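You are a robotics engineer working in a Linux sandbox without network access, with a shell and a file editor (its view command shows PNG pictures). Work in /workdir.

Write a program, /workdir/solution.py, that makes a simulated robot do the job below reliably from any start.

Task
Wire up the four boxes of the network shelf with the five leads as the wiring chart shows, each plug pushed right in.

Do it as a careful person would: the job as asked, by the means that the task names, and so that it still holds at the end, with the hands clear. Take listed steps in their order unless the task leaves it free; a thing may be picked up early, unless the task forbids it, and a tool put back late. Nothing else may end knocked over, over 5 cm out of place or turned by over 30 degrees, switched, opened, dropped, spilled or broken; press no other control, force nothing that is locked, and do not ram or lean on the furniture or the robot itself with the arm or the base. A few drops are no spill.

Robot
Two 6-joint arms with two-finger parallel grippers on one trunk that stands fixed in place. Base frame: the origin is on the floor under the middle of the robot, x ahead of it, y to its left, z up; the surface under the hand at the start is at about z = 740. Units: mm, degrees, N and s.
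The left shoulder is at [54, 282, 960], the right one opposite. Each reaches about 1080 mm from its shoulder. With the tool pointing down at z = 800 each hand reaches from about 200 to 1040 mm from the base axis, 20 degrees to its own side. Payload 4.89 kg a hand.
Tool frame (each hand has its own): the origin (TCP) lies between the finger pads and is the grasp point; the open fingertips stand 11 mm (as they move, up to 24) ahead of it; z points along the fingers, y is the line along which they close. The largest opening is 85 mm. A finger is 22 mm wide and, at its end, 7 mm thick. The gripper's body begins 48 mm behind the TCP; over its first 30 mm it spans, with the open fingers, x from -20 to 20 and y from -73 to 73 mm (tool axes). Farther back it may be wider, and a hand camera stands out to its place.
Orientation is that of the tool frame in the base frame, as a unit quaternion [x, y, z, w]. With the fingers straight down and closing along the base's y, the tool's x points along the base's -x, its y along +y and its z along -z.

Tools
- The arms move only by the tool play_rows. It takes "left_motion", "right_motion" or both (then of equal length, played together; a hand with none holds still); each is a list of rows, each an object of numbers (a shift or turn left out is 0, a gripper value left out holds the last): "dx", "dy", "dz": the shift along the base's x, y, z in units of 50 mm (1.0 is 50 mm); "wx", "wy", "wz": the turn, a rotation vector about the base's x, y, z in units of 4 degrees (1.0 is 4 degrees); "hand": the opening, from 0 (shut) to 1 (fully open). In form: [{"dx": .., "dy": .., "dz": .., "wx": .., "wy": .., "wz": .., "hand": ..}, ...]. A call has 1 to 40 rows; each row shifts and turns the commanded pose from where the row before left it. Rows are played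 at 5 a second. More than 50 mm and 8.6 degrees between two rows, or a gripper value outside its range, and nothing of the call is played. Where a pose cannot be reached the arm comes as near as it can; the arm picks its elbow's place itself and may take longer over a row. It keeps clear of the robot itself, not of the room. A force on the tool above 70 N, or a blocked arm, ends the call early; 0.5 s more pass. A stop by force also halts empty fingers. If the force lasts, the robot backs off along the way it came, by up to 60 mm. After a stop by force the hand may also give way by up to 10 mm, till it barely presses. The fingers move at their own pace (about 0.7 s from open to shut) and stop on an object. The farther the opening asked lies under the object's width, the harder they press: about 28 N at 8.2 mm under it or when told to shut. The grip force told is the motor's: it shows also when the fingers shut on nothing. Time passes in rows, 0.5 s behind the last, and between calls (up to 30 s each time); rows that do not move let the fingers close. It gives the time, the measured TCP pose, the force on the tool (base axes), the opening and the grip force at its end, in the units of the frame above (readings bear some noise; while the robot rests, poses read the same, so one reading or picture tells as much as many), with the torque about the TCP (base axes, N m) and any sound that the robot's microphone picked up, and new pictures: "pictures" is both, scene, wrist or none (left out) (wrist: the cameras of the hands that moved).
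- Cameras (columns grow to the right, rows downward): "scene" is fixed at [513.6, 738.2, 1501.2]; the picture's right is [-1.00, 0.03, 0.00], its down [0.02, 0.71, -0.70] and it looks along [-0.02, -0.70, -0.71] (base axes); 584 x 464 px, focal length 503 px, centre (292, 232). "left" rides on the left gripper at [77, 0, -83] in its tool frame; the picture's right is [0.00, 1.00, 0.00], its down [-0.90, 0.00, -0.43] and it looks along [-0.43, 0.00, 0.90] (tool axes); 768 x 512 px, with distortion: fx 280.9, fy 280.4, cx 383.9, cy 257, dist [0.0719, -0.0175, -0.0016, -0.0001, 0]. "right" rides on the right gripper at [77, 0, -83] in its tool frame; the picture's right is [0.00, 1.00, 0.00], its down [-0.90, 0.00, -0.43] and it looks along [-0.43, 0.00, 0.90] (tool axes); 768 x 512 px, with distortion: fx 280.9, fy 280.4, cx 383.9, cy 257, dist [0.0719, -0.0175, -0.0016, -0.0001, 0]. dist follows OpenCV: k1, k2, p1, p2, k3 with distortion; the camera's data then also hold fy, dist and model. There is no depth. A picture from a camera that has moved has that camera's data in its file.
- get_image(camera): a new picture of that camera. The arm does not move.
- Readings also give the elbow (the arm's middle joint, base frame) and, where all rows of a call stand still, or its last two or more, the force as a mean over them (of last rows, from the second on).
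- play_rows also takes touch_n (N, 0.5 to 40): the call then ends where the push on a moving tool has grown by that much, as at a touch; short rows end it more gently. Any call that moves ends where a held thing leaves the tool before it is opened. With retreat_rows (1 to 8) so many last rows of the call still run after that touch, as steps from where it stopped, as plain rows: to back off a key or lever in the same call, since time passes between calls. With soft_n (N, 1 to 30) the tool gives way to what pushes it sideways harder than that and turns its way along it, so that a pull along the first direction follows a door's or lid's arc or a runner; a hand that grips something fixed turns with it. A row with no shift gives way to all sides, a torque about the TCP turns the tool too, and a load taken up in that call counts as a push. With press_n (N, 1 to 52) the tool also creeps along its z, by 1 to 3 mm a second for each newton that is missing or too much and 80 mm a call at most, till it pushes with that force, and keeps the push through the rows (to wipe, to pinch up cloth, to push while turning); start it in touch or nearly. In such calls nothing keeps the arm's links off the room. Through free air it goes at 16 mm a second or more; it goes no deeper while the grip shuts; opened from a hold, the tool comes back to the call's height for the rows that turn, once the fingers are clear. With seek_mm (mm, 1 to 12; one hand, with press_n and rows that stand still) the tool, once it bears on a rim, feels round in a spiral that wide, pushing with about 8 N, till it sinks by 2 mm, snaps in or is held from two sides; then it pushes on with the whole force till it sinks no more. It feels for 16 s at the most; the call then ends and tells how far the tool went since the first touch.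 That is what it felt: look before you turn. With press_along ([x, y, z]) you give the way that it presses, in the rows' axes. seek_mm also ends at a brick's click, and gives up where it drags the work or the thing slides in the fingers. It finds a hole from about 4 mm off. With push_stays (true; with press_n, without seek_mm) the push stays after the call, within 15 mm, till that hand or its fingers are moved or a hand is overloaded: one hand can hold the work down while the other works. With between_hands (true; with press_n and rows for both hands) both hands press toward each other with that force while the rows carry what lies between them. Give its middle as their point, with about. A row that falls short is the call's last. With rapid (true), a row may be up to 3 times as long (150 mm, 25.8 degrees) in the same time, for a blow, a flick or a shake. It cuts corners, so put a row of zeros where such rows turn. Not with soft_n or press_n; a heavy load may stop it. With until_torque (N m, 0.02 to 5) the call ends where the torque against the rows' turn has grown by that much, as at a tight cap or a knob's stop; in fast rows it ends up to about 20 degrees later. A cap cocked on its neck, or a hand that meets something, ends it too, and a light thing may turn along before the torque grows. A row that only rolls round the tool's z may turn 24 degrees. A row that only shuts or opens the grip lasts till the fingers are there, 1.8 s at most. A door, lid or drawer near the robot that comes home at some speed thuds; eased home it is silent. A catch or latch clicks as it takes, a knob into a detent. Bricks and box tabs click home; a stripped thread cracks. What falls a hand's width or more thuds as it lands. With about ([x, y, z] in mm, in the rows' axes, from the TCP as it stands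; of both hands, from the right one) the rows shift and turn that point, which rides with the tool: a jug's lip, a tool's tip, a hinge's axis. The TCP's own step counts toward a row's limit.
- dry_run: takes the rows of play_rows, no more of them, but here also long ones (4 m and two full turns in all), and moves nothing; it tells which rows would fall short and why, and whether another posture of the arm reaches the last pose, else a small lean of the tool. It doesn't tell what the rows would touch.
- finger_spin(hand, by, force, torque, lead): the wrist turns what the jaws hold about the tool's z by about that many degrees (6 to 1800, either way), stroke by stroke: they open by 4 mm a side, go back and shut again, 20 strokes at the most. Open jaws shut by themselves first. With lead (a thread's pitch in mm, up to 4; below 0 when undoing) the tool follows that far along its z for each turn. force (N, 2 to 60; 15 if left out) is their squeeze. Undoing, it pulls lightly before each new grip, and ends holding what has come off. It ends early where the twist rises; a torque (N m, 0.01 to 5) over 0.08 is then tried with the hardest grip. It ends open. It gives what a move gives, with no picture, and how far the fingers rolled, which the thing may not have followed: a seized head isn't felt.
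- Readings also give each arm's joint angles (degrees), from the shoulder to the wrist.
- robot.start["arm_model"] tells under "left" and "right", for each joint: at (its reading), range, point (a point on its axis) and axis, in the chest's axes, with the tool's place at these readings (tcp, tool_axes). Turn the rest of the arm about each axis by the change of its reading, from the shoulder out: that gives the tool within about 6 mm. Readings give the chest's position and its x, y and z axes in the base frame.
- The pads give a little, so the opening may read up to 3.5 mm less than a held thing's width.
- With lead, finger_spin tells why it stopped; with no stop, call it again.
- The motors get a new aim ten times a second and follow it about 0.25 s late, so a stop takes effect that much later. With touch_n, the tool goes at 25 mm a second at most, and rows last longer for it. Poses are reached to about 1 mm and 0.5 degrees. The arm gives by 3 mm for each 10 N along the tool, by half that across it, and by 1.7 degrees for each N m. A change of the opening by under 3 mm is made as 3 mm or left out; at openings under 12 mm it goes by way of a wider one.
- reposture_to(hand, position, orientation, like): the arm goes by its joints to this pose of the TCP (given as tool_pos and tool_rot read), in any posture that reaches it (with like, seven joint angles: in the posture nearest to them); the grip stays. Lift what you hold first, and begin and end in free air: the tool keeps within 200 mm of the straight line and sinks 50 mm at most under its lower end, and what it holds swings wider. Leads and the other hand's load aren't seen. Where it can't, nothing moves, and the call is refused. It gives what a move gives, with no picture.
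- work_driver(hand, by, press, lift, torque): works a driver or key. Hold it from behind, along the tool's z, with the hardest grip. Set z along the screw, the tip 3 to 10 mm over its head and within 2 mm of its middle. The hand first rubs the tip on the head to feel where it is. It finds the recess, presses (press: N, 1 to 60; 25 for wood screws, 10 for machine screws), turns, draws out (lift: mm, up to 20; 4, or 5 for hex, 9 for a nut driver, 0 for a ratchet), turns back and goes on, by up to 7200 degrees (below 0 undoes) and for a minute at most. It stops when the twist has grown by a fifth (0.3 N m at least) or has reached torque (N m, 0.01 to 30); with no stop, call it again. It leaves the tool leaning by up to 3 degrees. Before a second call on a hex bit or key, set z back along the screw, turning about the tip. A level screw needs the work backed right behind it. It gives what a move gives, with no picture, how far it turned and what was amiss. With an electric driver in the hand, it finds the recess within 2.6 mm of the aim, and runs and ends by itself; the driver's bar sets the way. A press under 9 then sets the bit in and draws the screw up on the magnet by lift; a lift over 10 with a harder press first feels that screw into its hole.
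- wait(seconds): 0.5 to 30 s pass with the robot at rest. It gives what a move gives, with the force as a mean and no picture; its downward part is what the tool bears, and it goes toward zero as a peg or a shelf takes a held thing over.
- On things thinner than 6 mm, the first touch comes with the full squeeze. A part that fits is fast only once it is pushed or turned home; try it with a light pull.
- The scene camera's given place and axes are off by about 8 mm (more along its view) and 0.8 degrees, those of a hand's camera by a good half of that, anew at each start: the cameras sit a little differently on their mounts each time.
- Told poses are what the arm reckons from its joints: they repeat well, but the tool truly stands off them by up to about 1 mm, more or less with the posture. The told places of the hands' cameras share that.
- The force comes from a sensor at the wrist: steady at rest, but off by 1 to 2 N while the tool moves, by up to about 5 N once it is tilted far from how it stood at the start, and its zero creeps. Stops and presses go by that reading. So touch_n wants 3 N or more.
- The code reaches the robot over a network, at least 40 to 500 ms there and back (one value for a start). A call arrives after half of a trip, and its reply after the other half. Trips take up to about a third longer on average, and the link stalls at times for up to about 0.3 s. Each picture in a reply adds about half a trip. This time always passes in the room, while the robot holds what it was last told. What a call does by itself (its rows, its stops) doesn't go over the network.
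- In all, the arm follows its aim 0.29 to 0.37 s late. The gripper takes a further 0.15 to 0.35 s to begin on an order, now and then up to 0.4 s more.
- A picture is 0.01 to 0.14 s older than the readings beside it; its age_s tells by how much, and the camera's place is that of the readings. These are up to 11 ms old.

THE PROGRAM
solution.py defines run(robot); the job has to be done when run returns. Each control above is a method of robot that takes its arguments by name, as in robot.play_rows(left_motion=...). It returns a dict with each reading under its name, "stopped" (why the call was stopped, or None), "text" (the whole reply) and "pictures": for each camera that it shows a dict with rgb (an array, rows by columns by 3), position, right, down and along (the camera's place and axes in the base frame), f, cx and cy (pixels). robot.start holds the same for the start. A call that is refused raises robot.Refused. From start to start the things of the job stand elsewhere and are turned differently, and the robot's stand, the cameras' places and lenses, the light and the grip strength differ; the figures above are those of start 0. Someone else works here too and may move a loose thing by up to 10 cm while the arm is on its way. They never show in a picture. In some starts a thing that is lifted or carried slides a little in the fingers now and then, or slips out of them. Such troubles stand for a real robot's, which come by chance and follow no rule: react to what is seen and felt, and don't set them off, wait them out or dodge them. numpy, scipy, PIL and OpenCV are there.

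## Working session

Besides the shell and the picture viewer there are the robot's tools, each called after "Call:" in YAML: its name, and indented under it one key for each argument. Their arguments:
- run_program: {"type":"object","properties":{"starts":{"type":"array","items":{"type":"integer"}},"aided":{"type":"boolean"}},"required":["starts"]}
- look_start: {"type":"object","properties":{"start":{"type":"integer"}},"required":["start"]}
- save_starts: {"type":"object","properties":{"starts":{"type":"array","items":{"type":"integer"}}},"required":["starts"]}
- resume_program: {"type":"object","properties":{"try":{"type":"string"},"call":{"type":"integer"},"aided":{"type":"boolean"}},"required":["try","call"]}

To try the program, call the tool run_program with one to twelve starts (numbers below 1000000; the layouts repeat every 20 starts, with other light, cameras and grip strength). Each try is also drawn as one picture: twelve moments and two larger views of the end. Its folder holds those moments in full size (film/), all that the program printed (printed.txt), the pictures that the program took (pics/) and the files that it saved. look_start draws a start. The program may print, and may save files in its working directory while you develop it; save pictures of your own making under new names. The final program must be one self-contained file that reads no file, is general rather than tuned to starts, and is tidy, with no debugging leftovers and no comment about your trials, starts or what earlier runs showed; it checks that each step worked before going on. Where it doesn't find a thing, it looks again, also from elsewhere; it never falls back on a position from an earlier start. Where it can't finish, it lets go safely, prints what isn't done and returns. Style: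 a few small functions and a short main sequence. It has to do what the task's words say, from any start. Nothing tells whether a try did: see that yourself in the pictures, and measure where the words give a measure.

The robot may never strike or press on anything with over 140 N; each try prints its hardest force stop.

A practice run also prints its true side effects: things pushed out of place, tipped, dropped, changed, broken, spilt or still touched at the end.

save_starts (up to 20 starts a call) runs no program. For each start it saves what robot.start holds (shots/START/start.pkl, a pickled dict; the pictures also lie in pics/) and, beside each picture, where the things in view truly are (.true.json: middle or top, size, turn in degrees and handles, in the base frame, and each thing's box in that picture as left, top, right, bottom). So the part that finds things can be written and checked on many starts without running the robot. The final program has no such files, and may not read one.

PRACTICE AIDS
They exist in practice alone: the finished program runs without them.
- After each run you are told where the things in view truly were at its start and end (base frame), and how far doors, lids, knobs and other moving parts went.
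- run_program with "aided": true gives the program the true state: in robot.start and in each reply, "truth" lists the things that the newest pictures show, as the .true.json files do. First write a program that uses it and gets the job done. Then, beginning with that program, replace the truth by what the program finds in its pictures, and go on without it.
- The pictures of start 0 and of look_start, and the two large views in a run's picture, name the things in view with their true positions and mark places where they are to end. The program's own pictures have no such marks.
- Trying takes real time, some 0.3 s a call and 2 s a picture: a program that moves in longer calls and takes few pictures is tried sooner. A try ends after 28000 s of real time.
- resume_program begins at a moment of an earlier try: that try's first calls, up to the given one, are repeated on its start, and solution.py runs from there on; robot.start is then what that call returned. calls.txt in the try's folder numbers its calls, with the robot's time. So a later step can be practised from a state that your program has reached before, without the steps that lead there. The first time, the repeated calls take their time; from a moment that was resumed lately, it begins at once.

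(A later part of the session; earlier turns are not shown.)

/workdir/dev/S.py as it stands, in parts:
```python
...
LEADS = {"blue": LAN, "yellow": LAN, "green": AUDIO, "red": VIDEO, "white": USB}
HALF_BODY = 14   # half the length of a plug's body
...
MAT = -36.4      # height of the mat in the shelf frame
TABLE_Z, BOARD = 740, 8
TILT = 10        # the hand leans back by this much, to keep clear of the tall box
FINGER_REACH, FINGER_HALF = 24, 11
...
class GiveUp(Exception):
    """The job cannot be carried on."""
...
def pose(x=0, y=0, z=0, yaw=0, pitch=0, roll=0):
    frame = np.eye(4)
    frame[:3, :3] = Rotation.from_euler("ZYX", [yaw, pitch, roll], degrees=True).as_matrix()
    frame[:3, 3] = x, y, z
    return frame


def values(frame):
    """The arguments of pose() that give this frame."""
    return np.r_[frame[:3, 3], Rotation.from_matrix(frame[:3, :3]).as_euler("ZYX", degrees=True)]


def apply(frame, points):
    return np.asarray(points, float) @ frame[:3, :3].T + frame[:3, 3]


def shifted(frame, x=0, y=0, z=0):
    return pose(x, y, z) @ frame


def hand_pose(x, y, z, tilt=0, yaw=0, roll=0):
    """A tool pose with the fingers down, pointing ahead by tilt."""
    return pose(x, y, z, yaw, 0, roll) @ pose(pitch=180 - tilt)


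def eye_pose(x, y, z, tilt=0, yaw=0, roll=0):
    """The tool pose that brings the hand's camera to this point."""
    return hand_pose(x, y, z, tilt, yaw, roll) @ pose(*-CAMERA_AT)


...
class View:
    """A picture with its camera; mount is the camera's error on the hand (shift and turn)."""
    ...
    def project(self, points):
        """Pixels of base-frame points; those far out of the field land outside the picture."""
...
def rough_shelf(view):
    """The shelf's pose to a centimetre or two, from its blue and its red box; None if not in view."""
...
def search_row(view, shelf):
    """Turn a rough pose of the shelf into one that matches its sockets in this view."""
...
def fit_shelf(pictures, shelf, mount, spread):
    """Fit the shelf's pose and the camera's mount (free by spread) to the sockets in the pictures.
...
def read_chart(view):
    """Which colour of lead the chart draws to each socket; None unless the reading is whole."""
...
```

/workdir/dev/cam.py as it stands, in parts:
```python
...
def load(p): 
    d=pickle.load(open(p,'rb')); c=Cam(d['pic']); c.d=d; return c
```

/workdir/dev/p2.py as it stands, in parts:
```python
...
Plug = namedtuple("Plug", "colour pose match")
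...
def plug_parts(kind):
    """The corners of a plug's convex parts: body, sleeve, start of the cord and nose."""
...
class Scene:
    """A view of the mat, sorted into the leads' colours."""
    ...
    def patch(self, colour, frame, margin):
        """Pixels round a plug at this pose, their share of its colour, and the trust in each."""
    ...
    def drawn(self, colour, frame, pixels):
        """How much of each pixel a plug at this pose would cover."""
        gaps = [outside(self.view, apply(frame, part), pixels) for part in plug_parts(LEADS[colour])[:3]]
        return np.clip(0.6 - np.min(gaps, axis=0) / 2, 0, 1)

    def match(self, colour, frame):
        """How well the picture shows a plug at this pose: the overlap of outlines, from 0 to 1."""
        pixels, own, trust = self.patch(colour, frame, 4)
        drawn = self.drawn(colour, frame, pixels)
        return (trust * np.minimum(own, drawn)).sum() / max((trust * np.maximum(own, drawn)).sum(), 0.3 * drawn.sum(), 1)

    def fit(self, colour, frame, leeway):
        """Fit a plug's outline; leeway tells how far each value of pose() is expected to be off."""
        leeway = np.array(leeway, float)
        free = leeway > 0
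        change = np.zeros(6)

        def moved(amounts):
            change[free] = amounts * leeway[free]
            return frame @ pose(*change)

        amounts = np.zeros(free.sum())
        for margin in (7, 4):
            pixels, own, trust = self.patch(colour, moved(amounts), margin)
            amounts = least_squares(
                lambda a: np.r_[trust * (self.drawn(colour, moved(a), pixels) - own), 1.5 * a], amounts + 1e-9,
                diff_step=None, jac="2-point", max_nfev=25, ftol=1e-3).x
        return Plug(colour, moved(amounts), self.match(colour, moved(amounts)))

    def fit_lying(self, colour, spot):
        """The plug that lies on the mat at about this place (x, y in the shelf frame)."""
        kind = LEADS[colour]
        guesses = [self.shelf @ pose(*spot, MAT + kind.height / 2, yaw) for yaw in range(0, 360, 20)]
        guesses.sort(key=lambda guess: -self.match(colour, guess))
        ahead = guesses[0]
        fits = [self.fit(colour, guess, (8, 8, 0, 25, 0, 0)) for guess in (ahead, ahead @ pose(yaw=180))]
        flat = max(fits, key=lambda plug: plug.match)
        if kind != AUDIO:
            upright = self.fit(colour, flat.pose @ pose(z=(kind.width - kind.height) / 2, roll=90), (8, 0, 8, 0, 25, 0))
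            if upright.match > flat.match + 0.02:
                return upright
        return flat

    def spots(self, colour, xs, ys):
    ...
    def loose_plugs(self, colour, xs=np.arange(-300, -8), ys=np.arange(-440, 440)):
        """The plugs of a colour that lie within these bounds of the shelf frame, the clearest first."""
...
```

View /workdir/tmp/a.png

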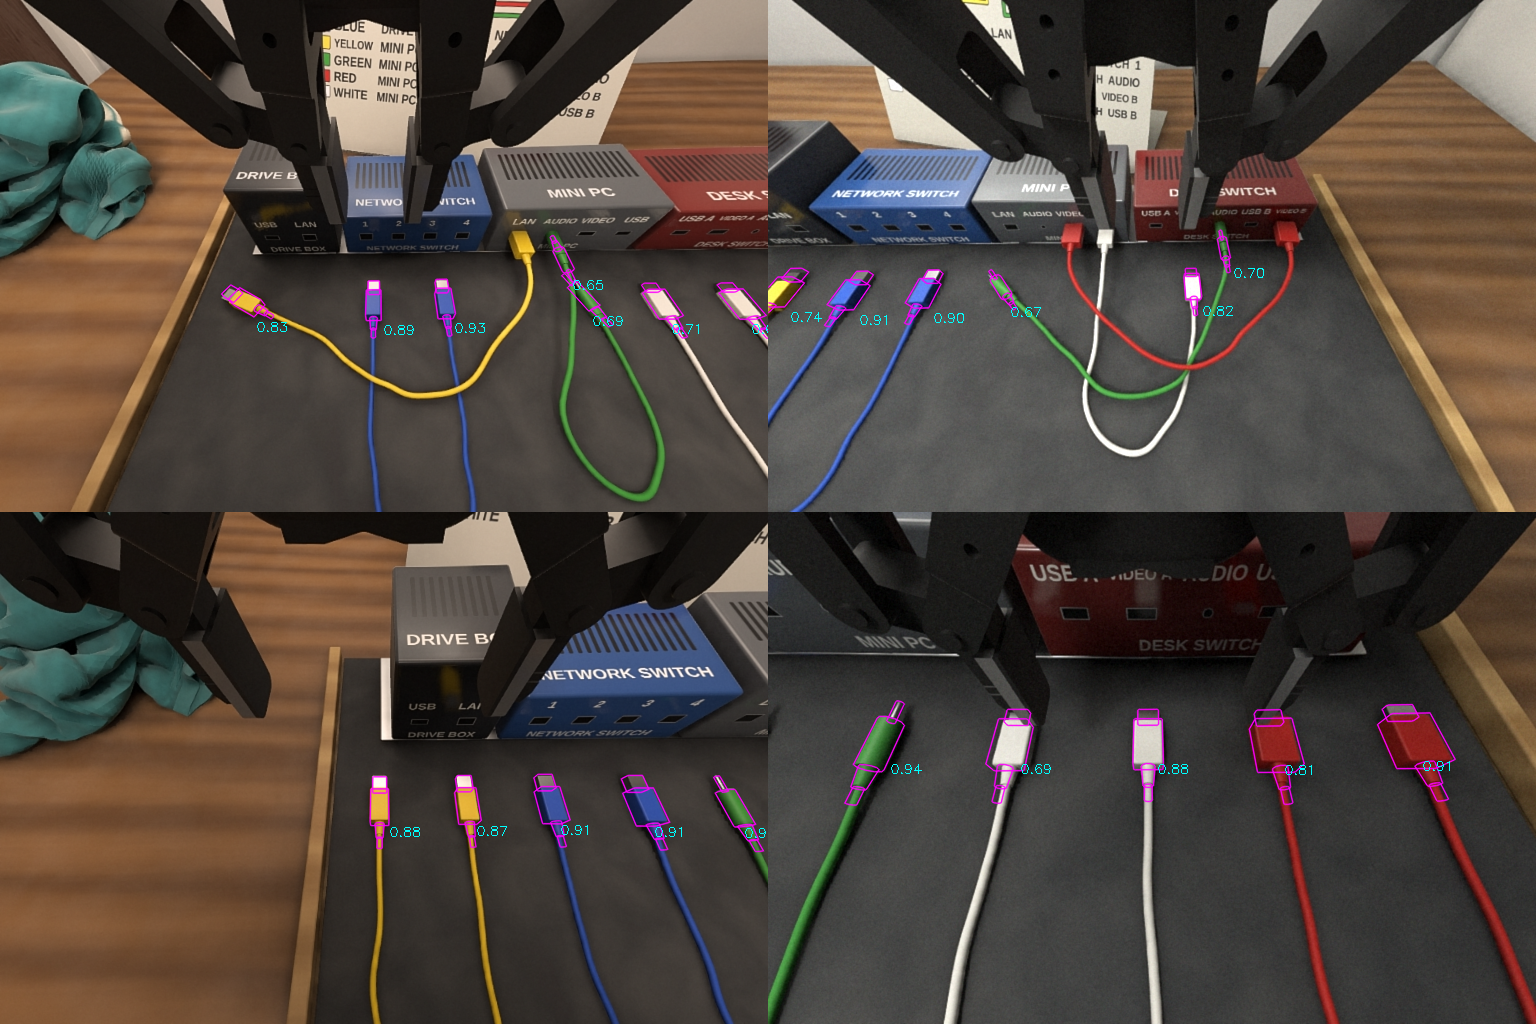

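```bash
cd /workdir; python3 - <<'EOF'
s=open('dev/p2.py').read()
a=s.index('    def fit(self, colour, frame, leeway):'); b=s.index('    def fit_lying')
s=s[:a]+'''    def fit(self, colour, frame, leeway):
        """Fit a plug's outline; leeway tells how far each value of pose() is expected to be off."""
        leeway = np.array(leeway, float)
        free = np.flatnonzero(leeway)
        nudges = np.diag([0.2, 0.2, 0.2, 0.7, 0.7, 0.7])[free]
        change = np.zeros(6)
        for margin in (7, 4):
            pixels, own, trust = self.patch(colour, frame @ pose(*change), margin)

            def misses(c):
                return np.r_[trust * (self.drawn(colour, frame @ pose(*c), pixels) - own), 2 * c[free] / leeway[free]]

            now = misses(change)
            for _ in range(8):
                slopes = np.array([misses(change + nudge) - now for nudge in nudges]).T
                step = -np.linalg.lstsq(slopes, now, rcond=None)[0] @ nudges
                trials = [(misses(change + gain * step), change + gain * step) for gain in (0.4, 1, 2.5)]
                miss, better = min(trials, key=lambda trial: norm(trial[0]))
                if norm(miss) > 0.999 * norm(now):
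                    break
                now, change = miss, better
        frame = frame @ pose(*change)
        return Plug(colour, frame, self.match(colour, frame))

    def erase(self, colour, frame):
        """Take a plug that is accounted for out of its colour's map."""
        for part in plug_parts(LEADS[colour])[:3]:
            hull = cv2.convexHull(np.round(self.view.project(apply(frame, part))).astype(np.int32))
            cv2.fillConvexPoly(self.maps[colour], hull, 0)
            cv2.polylines(self.maps[colour], [hull], True, 0, 3)

'''+s[b:]
open('dev/p2.py','w').write(s)
EOF
cat > dev/p3.py <<'EOF'


# ---------------------------------------------------------------- the arms

class Arm:
    """One arm, with what its own camera has measured: its mount and the shelf's pose."""

    def __init__(self, robot, side):
        self.robot, self.side = robot, side
        self.sign = 1 if side == "left" else -1
        self.mount, self.shelf, self.calibrated = np.zeros(6), None, False
        self.read(robot.start)

    def read(self, reply):
        self.tool = np.eye(4)
        self.tool[:3, :3] = Rotation.from_quat(reply[self.side + "_tool_rot"]).as_matrix()
        self.tool[:3, 3] = reply[self.side + "_tool_pos"]
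        self.force = np.array(reply[self.side + "_wrist_force"], float)
        self.opening = reply[self.side + "_opening"]
        self.stopped = reply.get("stopped")
        self.snapped = "snap" in str(reply.get("heard", ""))

    def play(self, rows, **options):
        self.read(self.robot.play_rows(**{self.side + "_motion": rows}, **options))

    def move(self, target, opening=None, speed=200, guard=None):
        """Go straight to a tool pose; guard is the growth in force that stops it. True if it got there."""
        shift = target[:3, 3] - self.tool[:3, 3]
        turn = Rotation.from_matrix(target[:3, :3] @ self.tool[:3, :3].T).as_rotvec(degrees=True)
        count = int(np.ceil(max(norm(shift) * 5 / speed, norm(turn) / 7.5, 1)))
        row = dict(zip(("dx", "dy", "dz", "wx", "wy", "wz"), (np.r_[shift / 50, turn / 4] / count).tolist()))
        if opening is not None:
            row["hand"] = opening / 85
        rows = [row] * count + [{"dx": 0.0}]
        for first in range(0, len(rows), 40):
            self.play(rows[first:first + 40], **({"touch_n": guard} if guard else {}))
            if self.stopped:
                return False
        return norm(target[:3, 3] - self.tool[:3, 3]) < 5

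    def travel(self, target, opening=None):
        """Go to a tool pose with an empty hand, over the top of everything on the table."""
        safe = TABLE_Z + 150
        if norm(target[:2, 3] - self.tool[:2, 3]) > 10:
            if self.tool[2, 3] < safe - 5:
                self.move(shifted(self.tool, z=safe - self.tool[2, 3]))
            if target[2, 3] < safe:
                self.move(shifted(target, z=safe - target[2, 3]), opening)
        return self.move(target, opening)

    def grip(self, opening):
        self.play([{"hand": opening / 85}])

    def look(self):
        return View(self.robot.get_image(camera=self.side)["pictures"][self.side], self.mount)

    def park(self):
        self.travel(hand_pose(430, self.sign * 480, TABLE_Z + 300), 85)


# ---------------------------------------------------------------- looking round

def find_shelf(arm):
    """Look over the table, from one place after another, till the shelf shows."""
    for x, y, tilt in ((350, 40, 30), (450, 200, 30), (300, -40, 15), (450, -40, 40)):
        arm.travel(eye_pose(x, arm.sign * y, TABLE_Z + 330, tilt), 85)
        shelf = rough_shelf(arm.look())
        if shelf is not None:
            return shelf
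    raise GiveUp("the shelf was not found")


def calibrate(arm, shelf):
    """Measure the shelf and the camera's mount together, from views with the hand turned many ways."""
    for middle in (110, 60, 170):
        middle *= arm.sign
        arm.travel(shelf @ eye_pose(-165, middle, 95, 40), 85)
        views = [arm.look()]
        shelf = search_row(views[0], shelf)
        for x, y, z, tilt, yaw, roll in ((-150, 60, 85, 38, -30, 0), (-150, 0, 95, 35, 0, 25), (-150, -60, 85, 38, 30, 0),
                                         (-150, 0, 95, 35, 0, -25), (-135, 0, 100, 8, 0, 0)):
            arm.move(shelf @ eye_pose(x, middle + y, z, tilt, yaw, roll))
            views.append(arm.look())
        fitted, mount, counts = fit_shelf([view.picture for view in views], shelf, arm.mount, 1)
        trace("calibrate", arm.side, values(fitted)[:4], mount, counts)
        if sorted(counts)[1] >= 3 and abs(mount[:3]).max() < 20:
            arm.shelf, arm.mount, arm.calibrated = fitted, mount, True
            return
        shelf = find_shelf(arm)
    raise GiveUp("the sockets could not be measured")


def find_wiring(arm, shelf):
    """Read the chart that stands behind the boxes: the colour of lead for each socket that gets one."""
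    for x, y, z, tilt in ((-10, 60, 210, 58), (-100, 60, 230, 58), (-50, -60, 220, 55), (-50, 180, 220, 55),
                          (30, 40, 240, 48), (-180, 0, 260, 55)):
        arm.travel(shelf @ eye_pose(x, y, z, tilt), 85)
        wiring = read_chart(arm.look())
        if wiring:
            return wiring
    raise GiveUp("the wiring chart could not be read")


def seat(shelf, socket, short=0):
    """The pose of a plug in its socket, or short of that by so much."""
    return shelf @ pose(-HALF_BODY - short, socket.y)


def survey(arm, wiring, plugged):
    """All the plugs that lie on the mat, with their poses in the shelf frame."""
    arm.travel(arm.shelf @ eye_pose(-165, 30 * arm.sign, 250))
    scene = Scene(arm.look(), arm.shelf)
    for socket in plugged:
        trace("  seated", socket.name, round(scene.match(wiring[socket], seat(arm.shelf, socket)), 2))
        scene.erase(wiring[socket], seat(arm.shelf, socket))
    plugs = []
    for colour in LEADS:
        wanted = 2 - sum(wiring[socket] == colour for socket in plugged)
        if wanted:
            plugs += [p._replace(pose=inv(arm.shelf) @ p.pose) for p in scene.loose_plugs(colour)[:wanted]]
    trace("survey", *[f"{p.colour} {values(p.pose)[[0, 1, 3, 5]].round()} {p.match:.2f};" for p in plugs])
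    return plugs


def choose(plugs, wiring, plugged):
    """The next plug and its socket: one whose cord will not hang over plugs that still lie on the mat."""
    options = []
    for colour in LEADS:
        sockets = [s for s in wiring if wiring[s] == colour and s not in plugged]
        own = sorted((p for p in plugs if p.colour == colour), key=lambda p: -p.pose[1, 3])
        if len(own) < len(sockets):
            sockets.sort(key=lambda s: min([abs(s.y - p.pose[1, 3]) for p in own], default=0))
        for plug, socket in zip(own, sockets):
            covered = sum(np.exp(-((p.pose[1, 3] - socket.y) / 22) ** 2) for p in plugs if p is not plug)
            options.append((covered + abs(socket.y - plug.pose[1, 3]) / 2000, plug, socket))
    return min(options, key=lambda option: option[0])[1:] if options else None


# ---------------------------------------------------------------- handling a plug

def grasp_pose(plug_pose, mat_z):
    """The tool pose that takes a lying plug by its body, with the fingertips just clear of the mat."""
    x, y, z, yaw = values(plug_pose)[:4]
    tilt = np.radians(TILT)
    height = mat_z + 1.3 + FINGER_REACH * np.cos(tilt) + FINGER_HALF * np.sin(tilt)
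    return pose(x, y, height, yaw) @ hand_pose(-3.5 - (height - z) * np.tan(tilt), 0, 0, TILT)


def pick(arm, plug, plugged, wiring):
    """Look at a plug from close by and grip it. Gives its pose in the tool frame, or None."""
    kind, mat_z = LEADS[plug.colour], arm.shelf[2, 3] + MAT
    grasp = grasp_pose(arm.shelf @ plug.pose, mat_z)
    arm.travel(shifted(grasp, z=45), kind.width + 14)
    scene = Scene(arm.look(), arm.shelf)
    x, y = plug.pose[:2, 3].round()
    seen = scene.loose_plugs(plug.colour, np.arange(x - 25, x + 25), np.arange(y - 25, y + 25))
    if not seen:
        trace("  not seen from close by")
        return None
    plug = seen[0]
    trace("  close", values(inv(arm.shelf) @ plug.pose), round(plug.match, 2))
    grasp = grasp_pose(plug.pose, mat_z)
    arm.move(shifted(grasp, z=20))
    arm.move(grasp, speed=25, guard=4)
    arm.grip(0)
    trace("  grip", arm.opening, arm.stopped, (arm.tool - grasp)[:3, 3])
    if abs(arm.opening - kind.width) > 1.1:
        let_go(arm, kind)
        return None
    held = inv(arm.tool) @ plug.pose
    ahead = held[:3, 0] * [1, 0, 1] / norm(held[:3, 0] * [1, 0, 1])
    held[:3, :3] = np.c_[ahead, [0, 1, 0], np.cross(ahead, [0, 1, 0])]
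    held[1, 3] = 0
    return held


def let_go(arm, kind):
    arm.grip(kind.width + 9)
    arm.move(shifted(arm.tool, z=50), speed=100)


def connect(arm, plug, socket, plugged, wiring):
    """Take a plug to its socket and push it in. True once it has snapped home."""
    kind = socket.kind
    held = pick(arm, plug, plugged, wiring)
    if held is None:
        return False
    arm.move(shifted(arm.tool, z=55), speed=80)
    arm.move(shifted(seat(arm.shelf, socket, 70), z=22) @ inv(held), speed=100)
    trace("  carried", arm.opening, arm.stopped, arm.force)
    if abs(arm.opening - kind.width) > 1.5:
        arm.look()
        return False
    scene = Scene(arm.look(), arm.shelf)
    seen = scene.fit(plug.colour, arm.tool @ held, (3, 1, 3, 0, 10, 0))
    trace("  in hand", values(inv(arm.tool @ held) @ seen.pose), round(seen.match, 2), round(scene.match(plug.colour, arm.tool @ held), 2))
    arm.move(seat(arm.shelf, socket, kind.nose + 12) @ inv(held), speed=60)
    arm.move(seat(arm.shelf, socket, kind.nose + 3) @ inv(held), speed=25)
    trace("  before", values(inv(seat(arm.shelf, socket)) @ arm.tool @ held), arm.opening)
    arm.look()
    arm.play([{"dx": 0.0}] * 5, press_n=19, press_along=arm.shelf[:3, 0].tolist(), seek_mm=4)
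    trace("  after", values(inv(seat(arm.shelf, socket)) @ arm.tool @ held), arm.opening, arm.snapped, arm.stopped)
    snapped = arm.snapped
    if not snapped:
        arm.look()
        arm.move(seat(arm.shelf, socket, 60) @ inv(held), speed=60)
        arm.move(shifted(seat(arm.shelf, socket, 60), z=MAT + kind.height / 2 + 1) @ inv(held), speed=25, guard=4)
    let_go(arm, kind)
    return snapped


def run(robot):
    left, right = Arm(robot, "left"), Arm(robot, "right")
    right.park()
    arm, plugged = left, set()
    shelf = find_shelf(arm)
    trace("rough", values(shelf))
    wiring = find_wiring(arm, shelf)
    trace({s.name: c for s, c in wiring.items()})
    calibrate(arm, shelf)
    for _ in range(16):
        if len(plugged) == len(wiring):
            break
        choice = choose(survey(arm, wiring, plugged), wiring, plugged)
        if not choice:
            continue
        plug, socket = choice
        best = left if apply(arm.shelf, [0, (socket.y + plug.pose[1, 3]) / 2, 0])[1] > 0 else right
        if best is not arm:
            arm.park()
            if not best.calibrated:
                calibrate(best, arm.shelf)
            arm = best
        trace("JOB", arm.side, plug.colour, socket.name)
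        if connect(arm, plug, socket, plugged, wiring):
            plugged.add(socket)
    survey(arm, wiring, plugged)
    for y in (180, -30, -240):
        if (arm.shelf[1, 3] + y) * arm.sign < -120:
            arm.park()
            arm = left if arm is right else right
        arm.travel(arm.shelf @ eye_pose(-25, y, 185))
        arm.look()
    arm.park()
    print("plugged", len(plugged))
EOF
cat > dev/hook.py <<'EOF'


_LOG = open("log.txt", "w")
np.set_printoptions(precision=1, suppress=True, linewidth=250)
_STATE = {"n": 0, "t": 0, "pic": 2}
def trace(*a):
    print(f"[{_STATE['n']} {_STATE['t']:.0f}s p{_STATE['pic']}]", *a, file=_LOG, flush=True)
_run = run
class _Spy:
    def __init__(self, robot):
        self._r, self.start, self.Refused = robot, robot.start, robot.Refused
    def __getattr__(self, name):
        def call(**kw):
            import pickle
            r = getattr(self._r, name)(**kw)
            _STATE["n"] += 1; _STATE["t"] = r.get("time_s", _STATE["t"])
            if r.get("stopped") and "seek_mm" not in kw: trace("   STOP", r["stopped"][:150])
            if r.get("heard") and "seek_mm" not in kw: trace("   HEARD", r["heard"])
            return r
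        return call
_look = Arm.look
def _spy_look(self):
    import pickle
    v = _look(self); _STATE["pic"] += 1
    pickle.dump(dict(side=self.side, tool=self.tool, mount=self.mount, shelf=self.shelf, opening=self.opening, call=_STATE["n"]), open(f"v{_STATE['pic']:03d}.pkl", "wb"))
    return v
Arm.look = _spy_look
def run(robot):
    _run(_Spy(robot))
EOF
cat > dev/build.sh <<'EOF'
cd /workdir; cat dev/p1.py dev/p2.py dev/p3.py > dev/S.py; cat dev/S.py dev/hook.py > solution.py; echo 'def trace(*a): pass' >> dev/S.py
EOF
sh dev/build.sh; python3 -c "
import sys,time; sys.path.insert(0,'dev')
from S import *
import S,pickle,viz,mont
np.set_printoptions(precision=1,suppress=True,linewidth=200)
ML=np.array([-3.45,1.19,3.09,.22,.12,-.43]); MR=np.array([-1.94,2.72,-4.11,.44,.16,-.23])
SL=pose(622.64,30.36,784.46); SR=pose(621.1,29.41,785.54)
for n,m,sh in [('004_start0/end',ML,SL),('005_start0/end',MR,SR),('002_start0/p3',MR,SR)]:
    v=View(pickle.load(open(f'runs/{n}.pkl','rb'))['pic'],m); t=time.time(); sc=Scene(v,sh)
    P=[p for c in LEADS for p in sc.loose_plugs(c)]
    print(n,time.time()-t)
    for p in P: print('  ',p.colour,values(p.pose),round(p.match,2))
for i in range(20):
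    d=pickle.load(open(f'shots/{i}/start.pkl','rb'))
    T=[t['centre'] for t in json.load(open(f'shots/{i}/pics/000_right.true.json'))['things'] if t['name']=='red video plug'] if (json:=__import__('json')) else 0
    tr=np.mean(T,0)[:2]+[65,280]
    print(i,[ (None if (s:=rough_shelf(View(d['pictures'][c]))) is None else values(s)[[0,1,3]]-[*tr,0]) for c in ['left','right','scene']], read_chart(View(d['pictures']['left'])) is not None)
"
```

```text
004_start0/end 1.8137643337249756
   blue [560.3 134.2 754.6  -0.5   0.    0. ] 0.93
   blue [559.6 206.6 754.6  -0.2   0.    0. ] 0.89
   yellow [564.3 332.8 754.6  64.2   0.    0. ] 0.88
   yellow [631.   35.8 754.6  -1.9   0.    0. ] 0.79
   green [625.1  -3.8 753.6  -2.6   0.    0. ] 0.78
   green [ 562.1   -7.8  753.6 -163.     0.     0. ] 0.74
   white [ 561.9 -147.   752.6   -0.6    0.     0. ] 0.79
   white [562.  -74.8 752.6  -1.1   0.    0. ] 0.78
   white [ 567.2  133.4  756.1 -170.5    0.    90. ] 0.61
005_start0/end 2.534203290939331
   blue [557.6 206.9 755.6   1.7   0.    0. ] 0.95
   blue [557.4 134.8 755.6   2.1   0.    0. ] 0.94
   blue [547.7 205.2 756.6   4.5   0.   90. ] 0.73
   blue [441.2 215.5 756.6 147.6   0.   90. ] 0.61
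   yellow [557.2 276.6 755.6  -2.    0.    0. ] 0.9
   green [561.7  58.7 754.6  49.2   0.    0. ] 0.89
   green [ 623.5 -188.9  754.6   -0.8    0.     0. ] 0.77
   green [ 495.5 -143.6  754.6  146.8    0.     0. ] 0.62
   red [632.8  -4.9 754.6   1.6   0.    0. ] 0.86
   red [ 619.  -271.7  759.1  140.1    0.    90. ] 0.61
   white [ 562.1 -146.6  753.6   -4.1    0.     0. ] 0.9
002_start0/p3 1.8205056190490723
   green [558.4  -5.6 754.6   1.1   0.    0. ] 0.95
   red [ 557.7 -286.7  754.6   -0.2    0.     0. ] 0.96
   red [ 557.6 -214.6  754.6   -0.6    0.     0. ] 0.9
   white [ 561.3 -146.3  753.6    0.     0.     0. ] 0.94
   white [558.8 -74.5 757.1   2.4   0.   90. ] 0.83
0 [array([8., 5., 0.]), array([  3., -15.,   0.]), array([33., -5.,  0.])] False
1 [None, array([ 17.5, -10. ,   0. ]), array([  2.5, -25. ,  -2. ])] False
2 [None, array([-0.5, -3. , -2. ]), array([-55.5, -78. ,  -4. ])] False
3 [array([8., 5., 0.]), array([ -2., -15.,   0.]), array([-22., -20.,   0.])] False
4 [None, None, array([-43., -25.,  -2.])] False
5 [array([-4.5,  2. ,  0. ]), array([-19.5, -13. ,   0. ]), array([-34.5, -83. ,   0. ])] False
6 [None, array([18., -5.,  0.]), array([-2., 15.,  0.])] False
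7 [array([ 32.,  35., -30.]), array([  2., -10.,   0.]), array([-33., -70.,  -2.])] False
8 [None, array([-7.,  5.,  0.]), array([-22., -55.,  -2.])] False
9 [None, array([ 9.5, -3. ,  0. ]), array([-15.5, -13. ,   0. ])] False
10 [array([-5.5,  2. ,  2. ]), array([-15.5, -18. ,   0. ]), None] False
11 [array([8., 5., 0.]), array([-2., -5.,  0.]), array([-22., -55.,  -2.])] False
12 [None, None, array([-42., -55.,   0.])] False
13 [None, array([ 0.5, -4. ,  0. ]), array([-34.5, -39. ,   0. ])] False
14 [None, array([ 18., -20.,   0.]), None] False
15 [array([-3.,  5.,  0.]), array([12.,  0.,  0.]), array([-13., -20.,   0.])] False
16 [array([8., 0., 0.]), array([8., 0., 0.]), array([18.,  5.,  0.])] False
17 [array([-2.5, -1.5,  0. ]), array([ -7.5, -26.5,   0. ]), array([-37.5, -56.5,   0. ])] False
18 [None, array([13.,  5., -2.]), array([ -7., -40.,   0.])] False
19 [array([2., 0., 0.]), None, array([-48., -55.,   0.])] False
```

```bash
cd /workdir; cat >> dev/hook.py <<'EOF'
_rc = read_chart
def read_chart(view):
    w = _rc(view)
    if not w:
        trace("CHART NOT READ")
        w = {SOCKETS[i]: c for i, c in {1: "blue", 4: "blue", 2: "yellow", 6: "yellow", 7: "green", 12: "green", 8: "red", 14: "red", 9: "white", 13: "white"}.items()}
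    return w
EOF
sh dev/build.sh
```

```text
(no output)
```

Call:
run_program:
  starts: [0,5,11]

```text
start 0: the program ran to its end; ended at 629 s after 372 calls; force stops 0; side effects: none; picture: runs/006_start0/film.png
truly, at the start (base frame, mm): blue network lead middle [454.0, 170.0, 750.0]; blue network plug middle [559.0, 206.0, 754.0], turned -90.0 degrees; blue network plug middle [559.0, 134.0, 754.0], turned -90.0 degrees; yellow network lead middle [454.0, 310.0, 750.0]; yellow network plug middle [559.0, 346.0, 754.0], turned -90.0 degrees; yellow network plug middle [559.0, 274.0, 754.0], turned -90.0 degrees; green audio lead middle [454.0, 29.0, 750.0]; green audio plug middle [560.0, 66.0, 753.0], turned -90.0 degrees; green audio plug middle [560.0, -6.0, 753.0], turned -90.0 degrees; red video lead middle [454.0, -250.0, 750.0]; red video plug middle [557.0, -214.0, 753.0], turned -90.0 degrees; red video plug middle [557.0, -286.0, 753.0], turned -90.0 degrees; white usb lead middle [454.0, -111.0, 750.0]; white usb plug middle [557.0, -74.0, 752.0], turned -90.0 degrees; white usb plug middle [557.0, -146.0, 752.0], turned -90.0 degrees; network shelf middle [675.0, 30.0, 798.0], turned -90.0 degrees
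truly, at the end (base frame, mm): blue network lead middle [485.0, 156.0, 759.0]; blue network plug middle [561.0, 207.0, 754.0], turned -89.0 degrees; blue network plug middle [611.0, 145.0, 784.0], turned -89.0 degrees; yellow network lead middle [454.0, 310.0, 750.0]; yellow network plug middle [560.0, 346.0, 754.0], turned -90.0 degrees; yellow network plug middle [560.0, 274.0, 754.0], turned -90.0 degrees; green audio lead middle [488.0, -107.0, 762.0]; green audio plug middle [546.0, 20.0, 754.0], turned -56.0 degrees; green audio plug middle [612.0, -179.0, 784.0], turned -90.0 degrees; red video lead middle [485.0, -243.0, 759.0]; red video plug middle [560.0, -212.0, 753.0], turned -100.0 degrees; red video plug middle [609.0, -251.0, 784.0], turned -88.0 degrees; white usb lead middle [488.0, -73.0, 757.0]; white usb plug middle [609.0, -51.0, 784.0], turned -91.0 degrees; white usb plug middle [562.0, -146.0, 752.0], turned -107.0 degrees
plugged 4

start 5: the program ran to its end; ended at 646 s after 372 calls; force stops 0; side effects: none; picture: runs/006_start5/film.png
truly, at the start (base frame, mm): blue network lead middle [599.0, 167.0, 750.0]; blue network plug middle [705.0, 204.0, 754.0], turned -89.0 degrees; blue network plug middle [706.0, 132.0, 754.0], turned -89.0 degrees; yellow network lead middle [598.0, 307.0, 750.0]; yellow network plug middle [703.0, 344.0, 754.0], turned -89.0 degrees; yellow network plug middle [704.0, 272.0, 754.0], turned -89.0 degrees; green audio lead middle [602.0, 26.0, 750.0]; green audio plug middle [707.0, 64.0, 753.0], turned -89.0 degrees; green audio plug middle [708.0, -8.0, 753.0], turned -89.0 degrees; red video lead middle [605.0, -253.0, 750.0]; red video plug middle [709.0, -216.0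, 753.0], turned -89.0 degrees; red video plug middle [710.0, -288.0, 753.0], turned -89.0 degrees; white usb lead middle [604.0, -114.0, 750.0]; white usb plug middle [707.0, -76.0, 752.0], turned -89.0 degrees; white usb plug middle [708.0, -148.0, 752.0], turned -89.0 degrees; black project board middle [698.0, 28.0, 751.0], turned -89.0 degrees
truly, at the end (base frame, mm): blue network lead middle [632.0, 153.0, 759.0]; blue network plug middle [707.0, 205.0, 754.0], turned -87.0 degrees; blue network plug middle [758.0, 143.0, 784.0], turned -87.0 degrees; yellow network lead middle [598.0, 307.0, 750.0]; yellow network plug middle [703.0, 344.0, 754.0], turned -89.0 degrees; yellow network plug middle [704.0, 272.0, 754.0], turned -89.0 degrees; green audio lead middle [640.0, -110.0, 762.0]; green audio plug middle [697.0, 17.0, 754.0], turned -57.0 degrees; green audio plug middle [764.0, -180.0, 784.0], turned -89.0 degrees; red video lead middle [638.0, -251.0, 759.0]; red video plug middle [710.0, -214.0, 753.0], turned -96.0 degrees; red video plug middle [762.0, -252.0, 784.0], turned -86.0 degrees; white usb lead middle [637.0, -82.0, 757.0]; white usb plug middle [759.0, -53.0, 783.0], turned -89.0 degrees; white usb plug middle [712.0, -148.0, 752.0], turned -99.0 degrees
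plugged 4

start 11: the program ran to its end; ended at 647 s after 372 calls; force stops 0; side effects: none; picture: runs/006_start11/film.png
truly, at the start (base frame, mm): blue network lead middle [554.0, 220.0, 750.0]; blue network plug middle [659.0, 256.0, 754.0], turned -90.0 degrees; blue network plug middle [659.0, 184.0, 754.0], turned -90.0 degrees; yellow network lead middle [554.0, 360.0, 750.0]; yellow network plug middle [659.0, 396.0, 754.0], turned -90.0 degrees; yellow network plug middle [659.0, 324.0, 754.0], turned -90.0 degrees; green audio lead middle [554.0, 79.0, 750.0]; green audio plug middle [660.0, 116.0, 753.0], turned -90.0 degrees; green audio plug middle [660.0, 44.0, 753.0], turned -90.0 degrees; red video lead middle [554.0, -200.0, 750.0]; red video plug middle [657.0, -164.0, 753.0], turned -90.0 degrees; red video plug middle [657.0, -236.0, 753.0], turned -90.0 degrees; white usb lead middle [554.0, -61.0, 750.0]; white usb plug middle [657.0, -24.0, 752.0], turned -90.0 degrees; white usb plug middle [657.0, -96.0, 752.0], turned -90.0 degrees; black project board middle [650.0, 80.0, 751.0], turned -90.0 degrees
truly, at the end (base frame, mm): blue network lead middle [585.0, 206.0, 759.0]; blue network plug middle [661.0, 257.0, 754.0], turned -88.0 degrees; blue network plug middle [711.0, 195.0, 784.0], turned -89.0 degrees; yellow network lead middle [554.0, 360.0, 750.0]; yellow network plug middle [660.0, 396.0, 754.0], turned -90.0 degrees; yellow network plug middle [660.0, 324.0, 754.0], turned -90.0 degrees; green audio lead middle [589.0, -57.0, 762.0]; green audio plug middle [647.0, 70.0, 754.0], turned -57.0 degrees; green audio plug middle [713.0, -129.0, 784.0], turned -90.0 degrees; red video lead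 middle [586.0, -199.0, 759.0]; red video plug middle [659.0, -163.0, 753.0], turned -96.0 degrees; red video plug middle [710.0, -201.0, 784.0], turned -87.0 degrees; white usb lead middle [586.0, -30.0, 757.0]; white usb plug middle [709.0, -2.0, 783.0], turned -90.0 degrees; white usb plug middle [661.0, -97.0, 752.0], turned -99.0 degrees
plugged 4
```

```bash
cd /workdir/runs; cat 006_start0/log.txt | grep -v seated | sed 's/  */ /g' | cut -c1-260
```

```text
[3 5s p3] rough [600. 30. 784.4 0. 0. 0. ]
[5 7s p4] CHART NOT READ
[5 7s p4] {'DRIVE BOX LAN': 'blue', 'NETWORK SWITCH 3': 'blue', 'NETWORK SWITCH 1': 'yellow', 'MINI PC LAN': 'yellow', 'MINI PC AUDIO': 'green', 'DESK SWITCH AUDIO': 'green', 'MINI PC VIDEO': 'red', 'DESK SWITCH VIDEO B': 'red', 'MINI PC USB': 'white', 'DESK S
[18 22s p10] calibrate left [622.9 30.2 784.4 0.2] [-4. 1.2 3. 0.2 -0. -0.3] [11, 14, 8, 8, 12, 7]
[21 26s p11] survey blue [-63. 177. 2. 0.] 0.94; blue [-64. 105. 2. 0.] 0.92; yellow [-64. 318. 2. 0.] 0.93; yellow [-64. 246. 3. 0.] 0.92; green [-63. 37. 0. 0.] 0.88; green [-63. -36. 0. 0.] 0.85; red [ -64. -316. -1. 0.] 0.95; red [ -64. -244. -1. 0.] 0.95;
[21 26s p11] JOB left blue NETWORK SWITCH 3
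[24 31s p12] close [-62.6 104.3 -29.9 0.7 0. 0. ] 0.92
[27 36s p12] grip 15.2 None [-0.3 0.4 0.7]
[29 38s p12] carried 15.2 None [0.2 0.1 0.2]
[30 38s p13] in hand [-0.2 0.2 1. 0. -2.4 -0. ] 0.83 0.82
[32 42s p13] before [-15.4 -0.7 -0.3 0.1 0.3 -0.2] 15.2
[34 46s p14] after [-2.4 -0.4 0.8 0.4 3.3 0.4] 14.9 False stopped in row 5 (left hand): it sank and bears again, or is held from two sides; the commanded pose is now the measured one
[42 56s p16] survey blue [-63. 177. 6. 0.] 0.94; blue [-74. 117. 7. 0.] 0.92; yellow [-64. 319. 3. 0.] 0.93; yellow [-64. 246. 3. 0.] 0.90; green [-63. 37. 0. 0.] 0.87; green [-63. -35. 0. 0.] 0.87; red [ -64. -316. -1. 0.] 0.95; red [ -64. -244. -1. 0.] 0.95;
[42 56s p16] JOB left blue NETWORK SWITCH 3
[45 61s p17] close [-72.7 115. -29.9 5.2 0. 0. ] 0.93
[48 66s p17] grip 15.2 None [-0.1 0.6 -0.1]
[50 69s p17] carried 15.2 None [ 0.1 -0.3 -0.1]
[51 69s p18] in hand [-0.1 0.6 1.4 -0. -2.6 0. ] 0.82 0.76
[53 72s p18] before [-15.3 0.7 -0. 0.1 0.1 0.2] 15.2
[55 76s p19] after [-2.6 -0.5 0.6 0.2 2.9 -0.3] 14.9 False stopped in row 5 (left hand): it sank and bears again, or is held from two sides; the commanded pose is now the measured one
[63 86s p21] survey blue [-63. 177. 7. 0.] 0.94; blue [-74. 116. 7. 0.] 0.93; yellow [-63. 319. 2. 0.] 0.93; yellow [-63. 247. 2. 0.] 0.92; green [-63. 37. 1. 0.] 0.88; green [-63. -35. 0. 0.] 0.86; red [ -64. -244. -1. 0.] 0.95; red [ -64. -316. -1. 0.] 0.95;
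[63 86s p21] JOB left blue NETWORK SWITCH 3
[66 92s p22] close [-72.4 114.9 -29.9 5.3 0. 0. ] 0.92
[69 96s p22] grip 14.9 None [ 0.5 -0.2 -0.2]
[71 99s p22] carried 14.9 None [ 0.5 -0.2 0. ]
[72 99s p23] in hand [-0.8 0.2 1.4 0. -2.7 -0. ] 0.82 0.81
[74 103s p23] before [-15.6 0.2 -0.1 0.3 0.2 0.1] 14.9
[76 108s p24] after [-1.6 -0.1 0.9 -0.5 4.4 0. ] 14.9 False stopped in row 5 (left hand): it sank and bears again, or is held from two sides; the commanded pose is now the measured one
[84 118s p26] survey blue [-63. 177. 8. 0.] 0.94; blue [-74. 116. 7. 0.] 0.92; yellow [-63. 319. 2. 0.] 0.94; yellow [-64. 246. 3. 0.] 0.92; green [-63. 37. 0. 0.] 0.88; green [-63. -35. 0. 0.] 0.86; red [ -64. -244. -1. 0.] 0.95; red [ -64. -316. -1. 0.] 0.95
[84 118s p26] JOB left blue NETWORK SWITCH 3
[87 123s p27] close [-72.6 114.8 -29.9 5.9 0. 0. ] 0.92
[90 128s p27] grip 14.9 None [ 0.3 0.1 -0.3]
[92 130s p27] carried 14.9 None [ 0.5 -0.1 0.2]
[93 130s p28] in hand [-0.4 -0.1 1.9 0. -4. 0. ] 0.82 0.81
[95 134s p28] before [-14.7 -0. -0.2 -0. -0.1 0.2] 14.9
[97 138s p29] after [ 2. -0.2 0.6 -0. 3.7 0.3] 14.9 True stopped in row 5 (left hand): it sank and bears again, or is held from two sides; the commanded pose is now the measured one
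[102 144s p30] survey blue [-63. 178. 4. 0.] 0.94; yellow [-64. 318. 2. 0.] 0.93; yellow [-64. 246. 3. 0.] 0.92; green [-63. 37. 1. 0.] 0.87; green [-63. -36. 0. 0.] 0.86; red [ -64. -244. -1. 0.] 0.95; red [ -64. -316. -1. 0.] 0.95; white [ -62. -104. -1. 0.]
[116 166s p36] calibrate right [621.5 29.5 785.5 -0.1] [-1.7 2.7 -4.1 0.5 0.2 -0.2] [10, 9, 11, 8, 9, 6]
[116 166s p36] JOB right white MINI PC USB
[120 171s p37] close [ -59.3 -103.8 -31.9 -0.3 0. 0. ] 0.93
[123 176s p37] grip 15.8 None [-0.1 0.2 0.4]
[125 179s p37] carried 15.8 None [ 0.8 -0.8 0.1]
[126 179s p38] in hand [ 4.1 -0. -7.3 0. 1.7 -0. ] 0.68 0.63
[128 182s p38] before [-11.5 0.3 -0.1 0. -0. -0.1] 15.8
[130 200s p39] after [ 1.3 0.1 0.4 0.5 1.7 -1.5] 15.8 False None
[138 211s p41] survey blue [-62. 177. 4. 0.] 0.94; yellow [-64. 317. 2. 0.] 0.90; yellow [-64. 245. 3. 0.] 0.89; green [-63. -36. 1. 0.] 0.87; green [-63. 36. 1. 0.] 0.85; red [ -63. -317. -1. 0.] 0.95; red [ -63. -245. -1. 0.] 0.95; white [-77. -82. -3. 0.] 0
[138 211s p41] JOB right white MINI PC USB
[141 215s p42] close [-74.4 -81.8 -31.9 -1.9 0. 0. ] 0.93
[144 220s p42] grip 15.8 None [ 0.3 0.2 -0.4]
[146 223s p42] carried 15.8 None [ 1. -1. 0.5]
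[147 223s p43] in hand [ 3.5 -0. -7.2 0. 1.6 0. ] 0.67 0.62
[149 226s p43] before [-10.8 0.1 0.2 0.3 0.1 -0.1] 15.8
[151 240s p44] after [ 3.7 0.8 1.2 -2. 8.4 0.2] 15.8 False stopped in row 5 (right hand): it sank and bears again, or is held from two sides; the commanded pose is now the measured one
[159 250s p46] survey blue [-62. 177. 4. 0.] 0.94; yellow [-64. 317. 2. 0.] 0.90; yellow [-64. 245. 3. 0.] 0.88; green [-63. -36. 0. 0.] 0.87; green [-63. 36. 1. 0.] 0.84; red [ -64. -317. -1. 0.] 0.95; red [ -64. -244. -1. 0.] 0.95; white [-76. -82. -3. 0.] 0
[159 250s p46] JOB right white MINI PC USB
[162 256s p47] close [-73.4 -81.9 -31.9 -2.5 0. 0. ] 0.93
[165 260s p47] grip 15.8 None [ 0.6 0.2 -0.2]
[167 263s p47] carried 15.8 None [0.8 0.1 0.5]
[168 263s p48] in hand [ 5.1 0.5 -8.1 0. 0.2 -0. ] 0.67 0.61
[170 267s p48] before [-11. -0.3 0.1 -0.3 0. -0.2] 15.8
[172 273s p49] after [ 5. 0.5 1.1 -0.4 6.1 -1. ] 15.8 True stopped in row 5 (right hand): it sank and bears again, or is held from two sides; the commanded pose is now the measured one
[177 278s p50] survey blue [-62. 178. 3. 0.] 0.94; yellow [-64. 318. 2. 0.] 0.92; yellow [-64. 246. 3. 0.] 0.90; green [-63. -36. 1. 0.] 0.86; green [-63. 36. 1. 0.] 0.84; red [ -63. -317. -1. 0.] 0.95; red [ -63. -245. -1. 0.] 0.94; white [ -59. -177. -17. 0.
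[177 278s p50] JOB right red DESK SWITCH VIDEO B
[180 284s p51] close [ -63.5 -316.2 -30.9 0.2 0. 0. ] 0.94
[183 289s p51] grip 20.1 None [ 0.2 -0. 1.1]
[185 292s p51] carried 20.1 None [ 0.9 -0.6 0.8]
[186 292s p52] in hand [ 3.8 -0.2 -2.9 -0. -3.1 -0. ] 0.86 0.83
[188 296s p52] before [-11.1 -0.2 -0.3 -0. 0.1 0.1] 20.1
[190 312s p53] after [-1.9 -0.2 3.2 1.8 8.7 2. ] 20.1 False stopped in row 5 (right hand): it sank and bears again, or is held from two sides; the commanded pose is now the measured one
[198 323s p55] survey blue [-62. 178. 3. 0.] 0.94; yellow [-64. 318. 2. 0.] 0.91; yellow [-64. 246. 3. 0.] 0.89; green [-63. -36. 0. 0.] 0.86; green [-63. 36. 0. 0.] 0.84; red [ -63. -244. -1. 0.] 0.95; red [ -72. -281. 7. 0.] 0.95; white [ -58. -177. -17. 0.]
[198 323s p55] JOB right red DESK SWITCH VIDEO B
[201 329s p56] close [ -72.2 -280.6 -30.9 8.4 0. 0. ] 0.94
[204 333s p56] grip 20.1 None [ 0.4 -0.4 0.6]
[206 336s p56] carried 20.1 None [ 1.3 -1. 1.2]
[207 336s p57] in hand [ 3.8 0. -4. 0. -2.8 0. ] 0.87 0.84
[209 340s p57] before [-10.3 0. -0.2 -0.3 -0.1 -0.1] 20.1
[211 349s p58] after [ 3.6 0.3 1.4 -0.4 8.7 0. ] 20.1 False stopped in row 5 (right hand): it sank and bears again, or is held from two sides; the commanded pose is now the measured one
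[219 360s p60] survey blue [-62. 178. 3. 0.] 0.94; yellow [-64. 318. 2. 0.] 0.92; yellow [-64. 246. 3. 0.] 0.90; green [-63. -36. 1. 0.] 0.85; green [-63. 36. 0. 0.] 0.84; red [ -62. -244. -4. 0.] 0.95; red [ -74. -281. 8. 0.] 0.95; white [ -58. -177. -16. 0.]
[219 360s p60] JOB right red DESK SWITCH VIDEO B
[222 365s p61] close [ -74.1 -280.2 -30.9 9.3 0. 0. ] 0.93
[225 370s p61] grip 20.1 None [ 0.1 -0.4 0.1]
[227 373s p61] carried 20.1 None [1.5 0.5 0.8]
[228 373s p62] in hand [ 4.1 -0.2 -3.8 -0. -2.1 0. ] 0.86 0.83
[230 376s p62] before [-11. 0.3 -0.1 -0.2 0.1 -0.1] 20.1
[232 383s p63] after [0.7 0.1 1.3 0.1 4.8 0. ] 20.1 True stopped in row 5 (right hand): it sank and bears again, or is held from two sides; the commanded pose is now the measured one
[237 389s p64] survey blue [-62. 178. 3. 0.] 0.94; yellow [-64. 318. 2. 0.] 0.91; yellow [-63. 246. 3. 0.] 0.90; green [-63. -36. 0. 0.] 0.85; green [-63. 36. 0. 0.] 0.83; red [ -61. -242. -10. 0.] 0.95; white [ -58. -177. -17. 0.] 0.86;
[237 389s p64] JOB right green DESK SWITCH AUDIO
[240 394s p65] close [-62.1 -35.8 -30.9 0.1 0. 0. ] 0.92
[243 398s p65] grip 10.9 None [1. 0. 0.2]
[245 402s p65] carried 10.9 None [ 1.4 -0.1 0.7]
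[246 402s p66] in hand [ 0.6 -0.2 -1.8 0. -4.3 -0. ] 0.83 0.8
[248 406s p66] before [-15.6 -0.4 0.1 0.1 0. 0. ] 10.9
[250 412s p67] after [ 3.7 0.6 0.1 -0.1 8.6 -0.3] 10.9 True stopped in row 5 (right hand): it sank and bears again, or is held from two sides; the commanded pose is now the measured one
[255 418s p68] survey blue [-62. 178. 3. 0.] 0.94; yellow [-64. 318. 2. 0.] 0.91; yellow [-64. 245. 3. 0.] 0.89; green [-63. 27. 48. 0.] 0.86; red [ -61. -242. -10. 0.] 0.95; white [ -58. -177. -17. 0.] 0.87;
[256 424s p68] JOB left green MINI PC AUDIO
[259 429s p69] close [-62.4 27.1 -30.9 47.6 0. 0. ] 0.94
[262 433s p69] grip 10.9 None [0.1 0.1 0.3]
[264 437s p69] carried 10.9 None [ 0.6 -0.8 0.2]
[265 437s p70] in hand [ 2.5 0.5 -0.8 -0. -6.8 0. ] 0.8 0.74
[267 441s p70] before [-15.6 -0.1 0.3 -0.4 0. -0.1] 10.9
[269 445s p71] after [-2.2 -0.2 0. -0. 2.4 0.2] 10.9 False stopped in row 5 (left hand): it sank and bears again, or is held from two sides; the commanded pose is now the measured one
[277 454s p73] survey blue [-61. 178. 3. 0.] 0.94; yellow [-63. 319. 2. 0.] 0.93; yellow [-63. 246. 3. 0.] 0.92; green [-76. -10. 35. 0.] 0.83; red [ -61. -241. -10. 0.] 0.93; white [ -59. -176. -16. 0.] 0.87;
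[277 454s p73] JOB left green MINI PC AUDIO
[280 460s p74] close [-75.5 -9.3 -30.9 34.4 0. 0. ] 0.94
[283 464s p74] grip 10.9 None [ 0.4 -0.1 -0.1]
[285 468s p74] carried 10.9 None [ 0.5 -0.6 -0.2]
[286 468s p75] in hand [ 1.6 0.5 -0.9 -0. -2.2 -0. ] 0.83 0.79
[288 472s p75] before [-16. 0.1 0.2 -0.1 0.3 0.1] 10.9
[290 483s p76] after [-3.8 -0.7 0.6 0.9 3.7 -1.4] 10.9 False stopped in row 5 (left hand): it sank and bears again, or is held from two sides; the commanded pose is now the measured one
[298 493s p78] survey blue [-62. 178. 3. 0.] 0.94; yellow [-63. 319. 2. 0.] 0.93; yellow [-64. 246. 3. 0.] 0.91; green [-76. -10. 35. 0.] 0.84; red [ -61. -241. -10. 0.] 0.95; white [ -58. -176. -17. 0.] 0.85;
[298 493s p78] JOB left green MINI PC AUDIO
[301 499s p79] close [-75.4 -9.6 -30.9 33.8 0. 0. ] 0.94
[304 504s p79] grip 10.9 None [-0.1 -0.1 -0.7]
[306 507s p79] carried 10.9 None [ 0.2 -0.8 0. ]
[307 507s p80] in hand [ 2. 0.5 -1.2 -0. -2.6 0. ] 0.83 0.79
[309 511s p80] before [-15.8 -0.1 0.3 -0.1 0. -0.1] 10.9
[311 522s p81] after [-3.8 -0.7 0.2 1.2 2.3 -2.3] 10.9 False stopped in row 5 (left hand): it sank and bears again, or is held from two sides; the commanded pose is now the measured one
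[319 532s p83] survey blue [-62. 178. 3. 0.] 0.94; yellow [-63. 319. 2. 0.] 0.94; yellow [-63. 246. 3. 0.] 0.92; green [-75. -10. 35. 0.] 0.83; red [ -61. -241. -11. 0.] 0.95; white [ -58. -176. -17. 0.] 0.86;
[319 532s p83] JOB left green MINI PC AUDIO
[322 538s p84] close [-74.8 -10. -30.9 33.9 0. 0. ] 0.94
[325 543s p84] grip 10.9 None [ 0.1 -0.9 0.8]
[327 546s p84] carried 10.9 None [ 0.4 -1. -0.2]
[328 546s p85] in hand [ 2.1 1.1 -1.5 0. -2.3 0. ] 0.82 0.72
[330 550s p85] before [-15.8 -0.1 0.7 -0.5 -0. 0.3] 10.9
[332 562s p86] after [-2.9 -0.4 -0.2 0.4 4.4 -1.6] 10.9 False stopped in row 5 (left hand): it sank and bears again, or is held from two sides; the commanded pose is now the measured one
[340 572s p88] survey blue [-61. 178. 3. 0.] 0.94; yellow [-63. 318. 2. 0.] 0.93; yellow [-63. 246. 3. 0.] 0.92; green [-74. -9. 35. 0.] 0.83; red [ -61. -241. -11. 0.] 0.95; white [ -58. -177. -17. 0.] 0.87;
[340 572s p88] JOB left green MINI PC AUDIO
[343 578s p89] close [-74.5 -8.8 -30.9 33.7 0. 0. ] 0.94
[346 582s p89] grip 10.9 None [0.1 0.5 0.7]
[348 586s p89] carried 10.9 None [ 0.8 -0.7 0. ]
[349 586s p90] in hand [ 2. 0.4 -1.5 0. -1.5 0. ] 0.81 0.79
[351 589s p90] before [-15.5 -0. 0.1 -0.2 -0.1 0. ] 10.9
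[353 598s p91] after [-3.3 -0.3 1. 0.5 2.7 0.6] 10.9 False stopped in row 5 (left hand): it sank and bears again, or is held from two sides; the commanded pose is now the measured one
[361 608s p93] survey blue [-62. 178. 3. 0.] 0.94; yellow [-63. 319. 2. 0.] 0.93; yellow [-63. 246. 2. 0.] 0.92; green [-76. -10. 35. 0.] 0.83; red [ -61. -241. -11. 0.] 0.93; white [ -58. -176. -18. 0.] 0.88;
```

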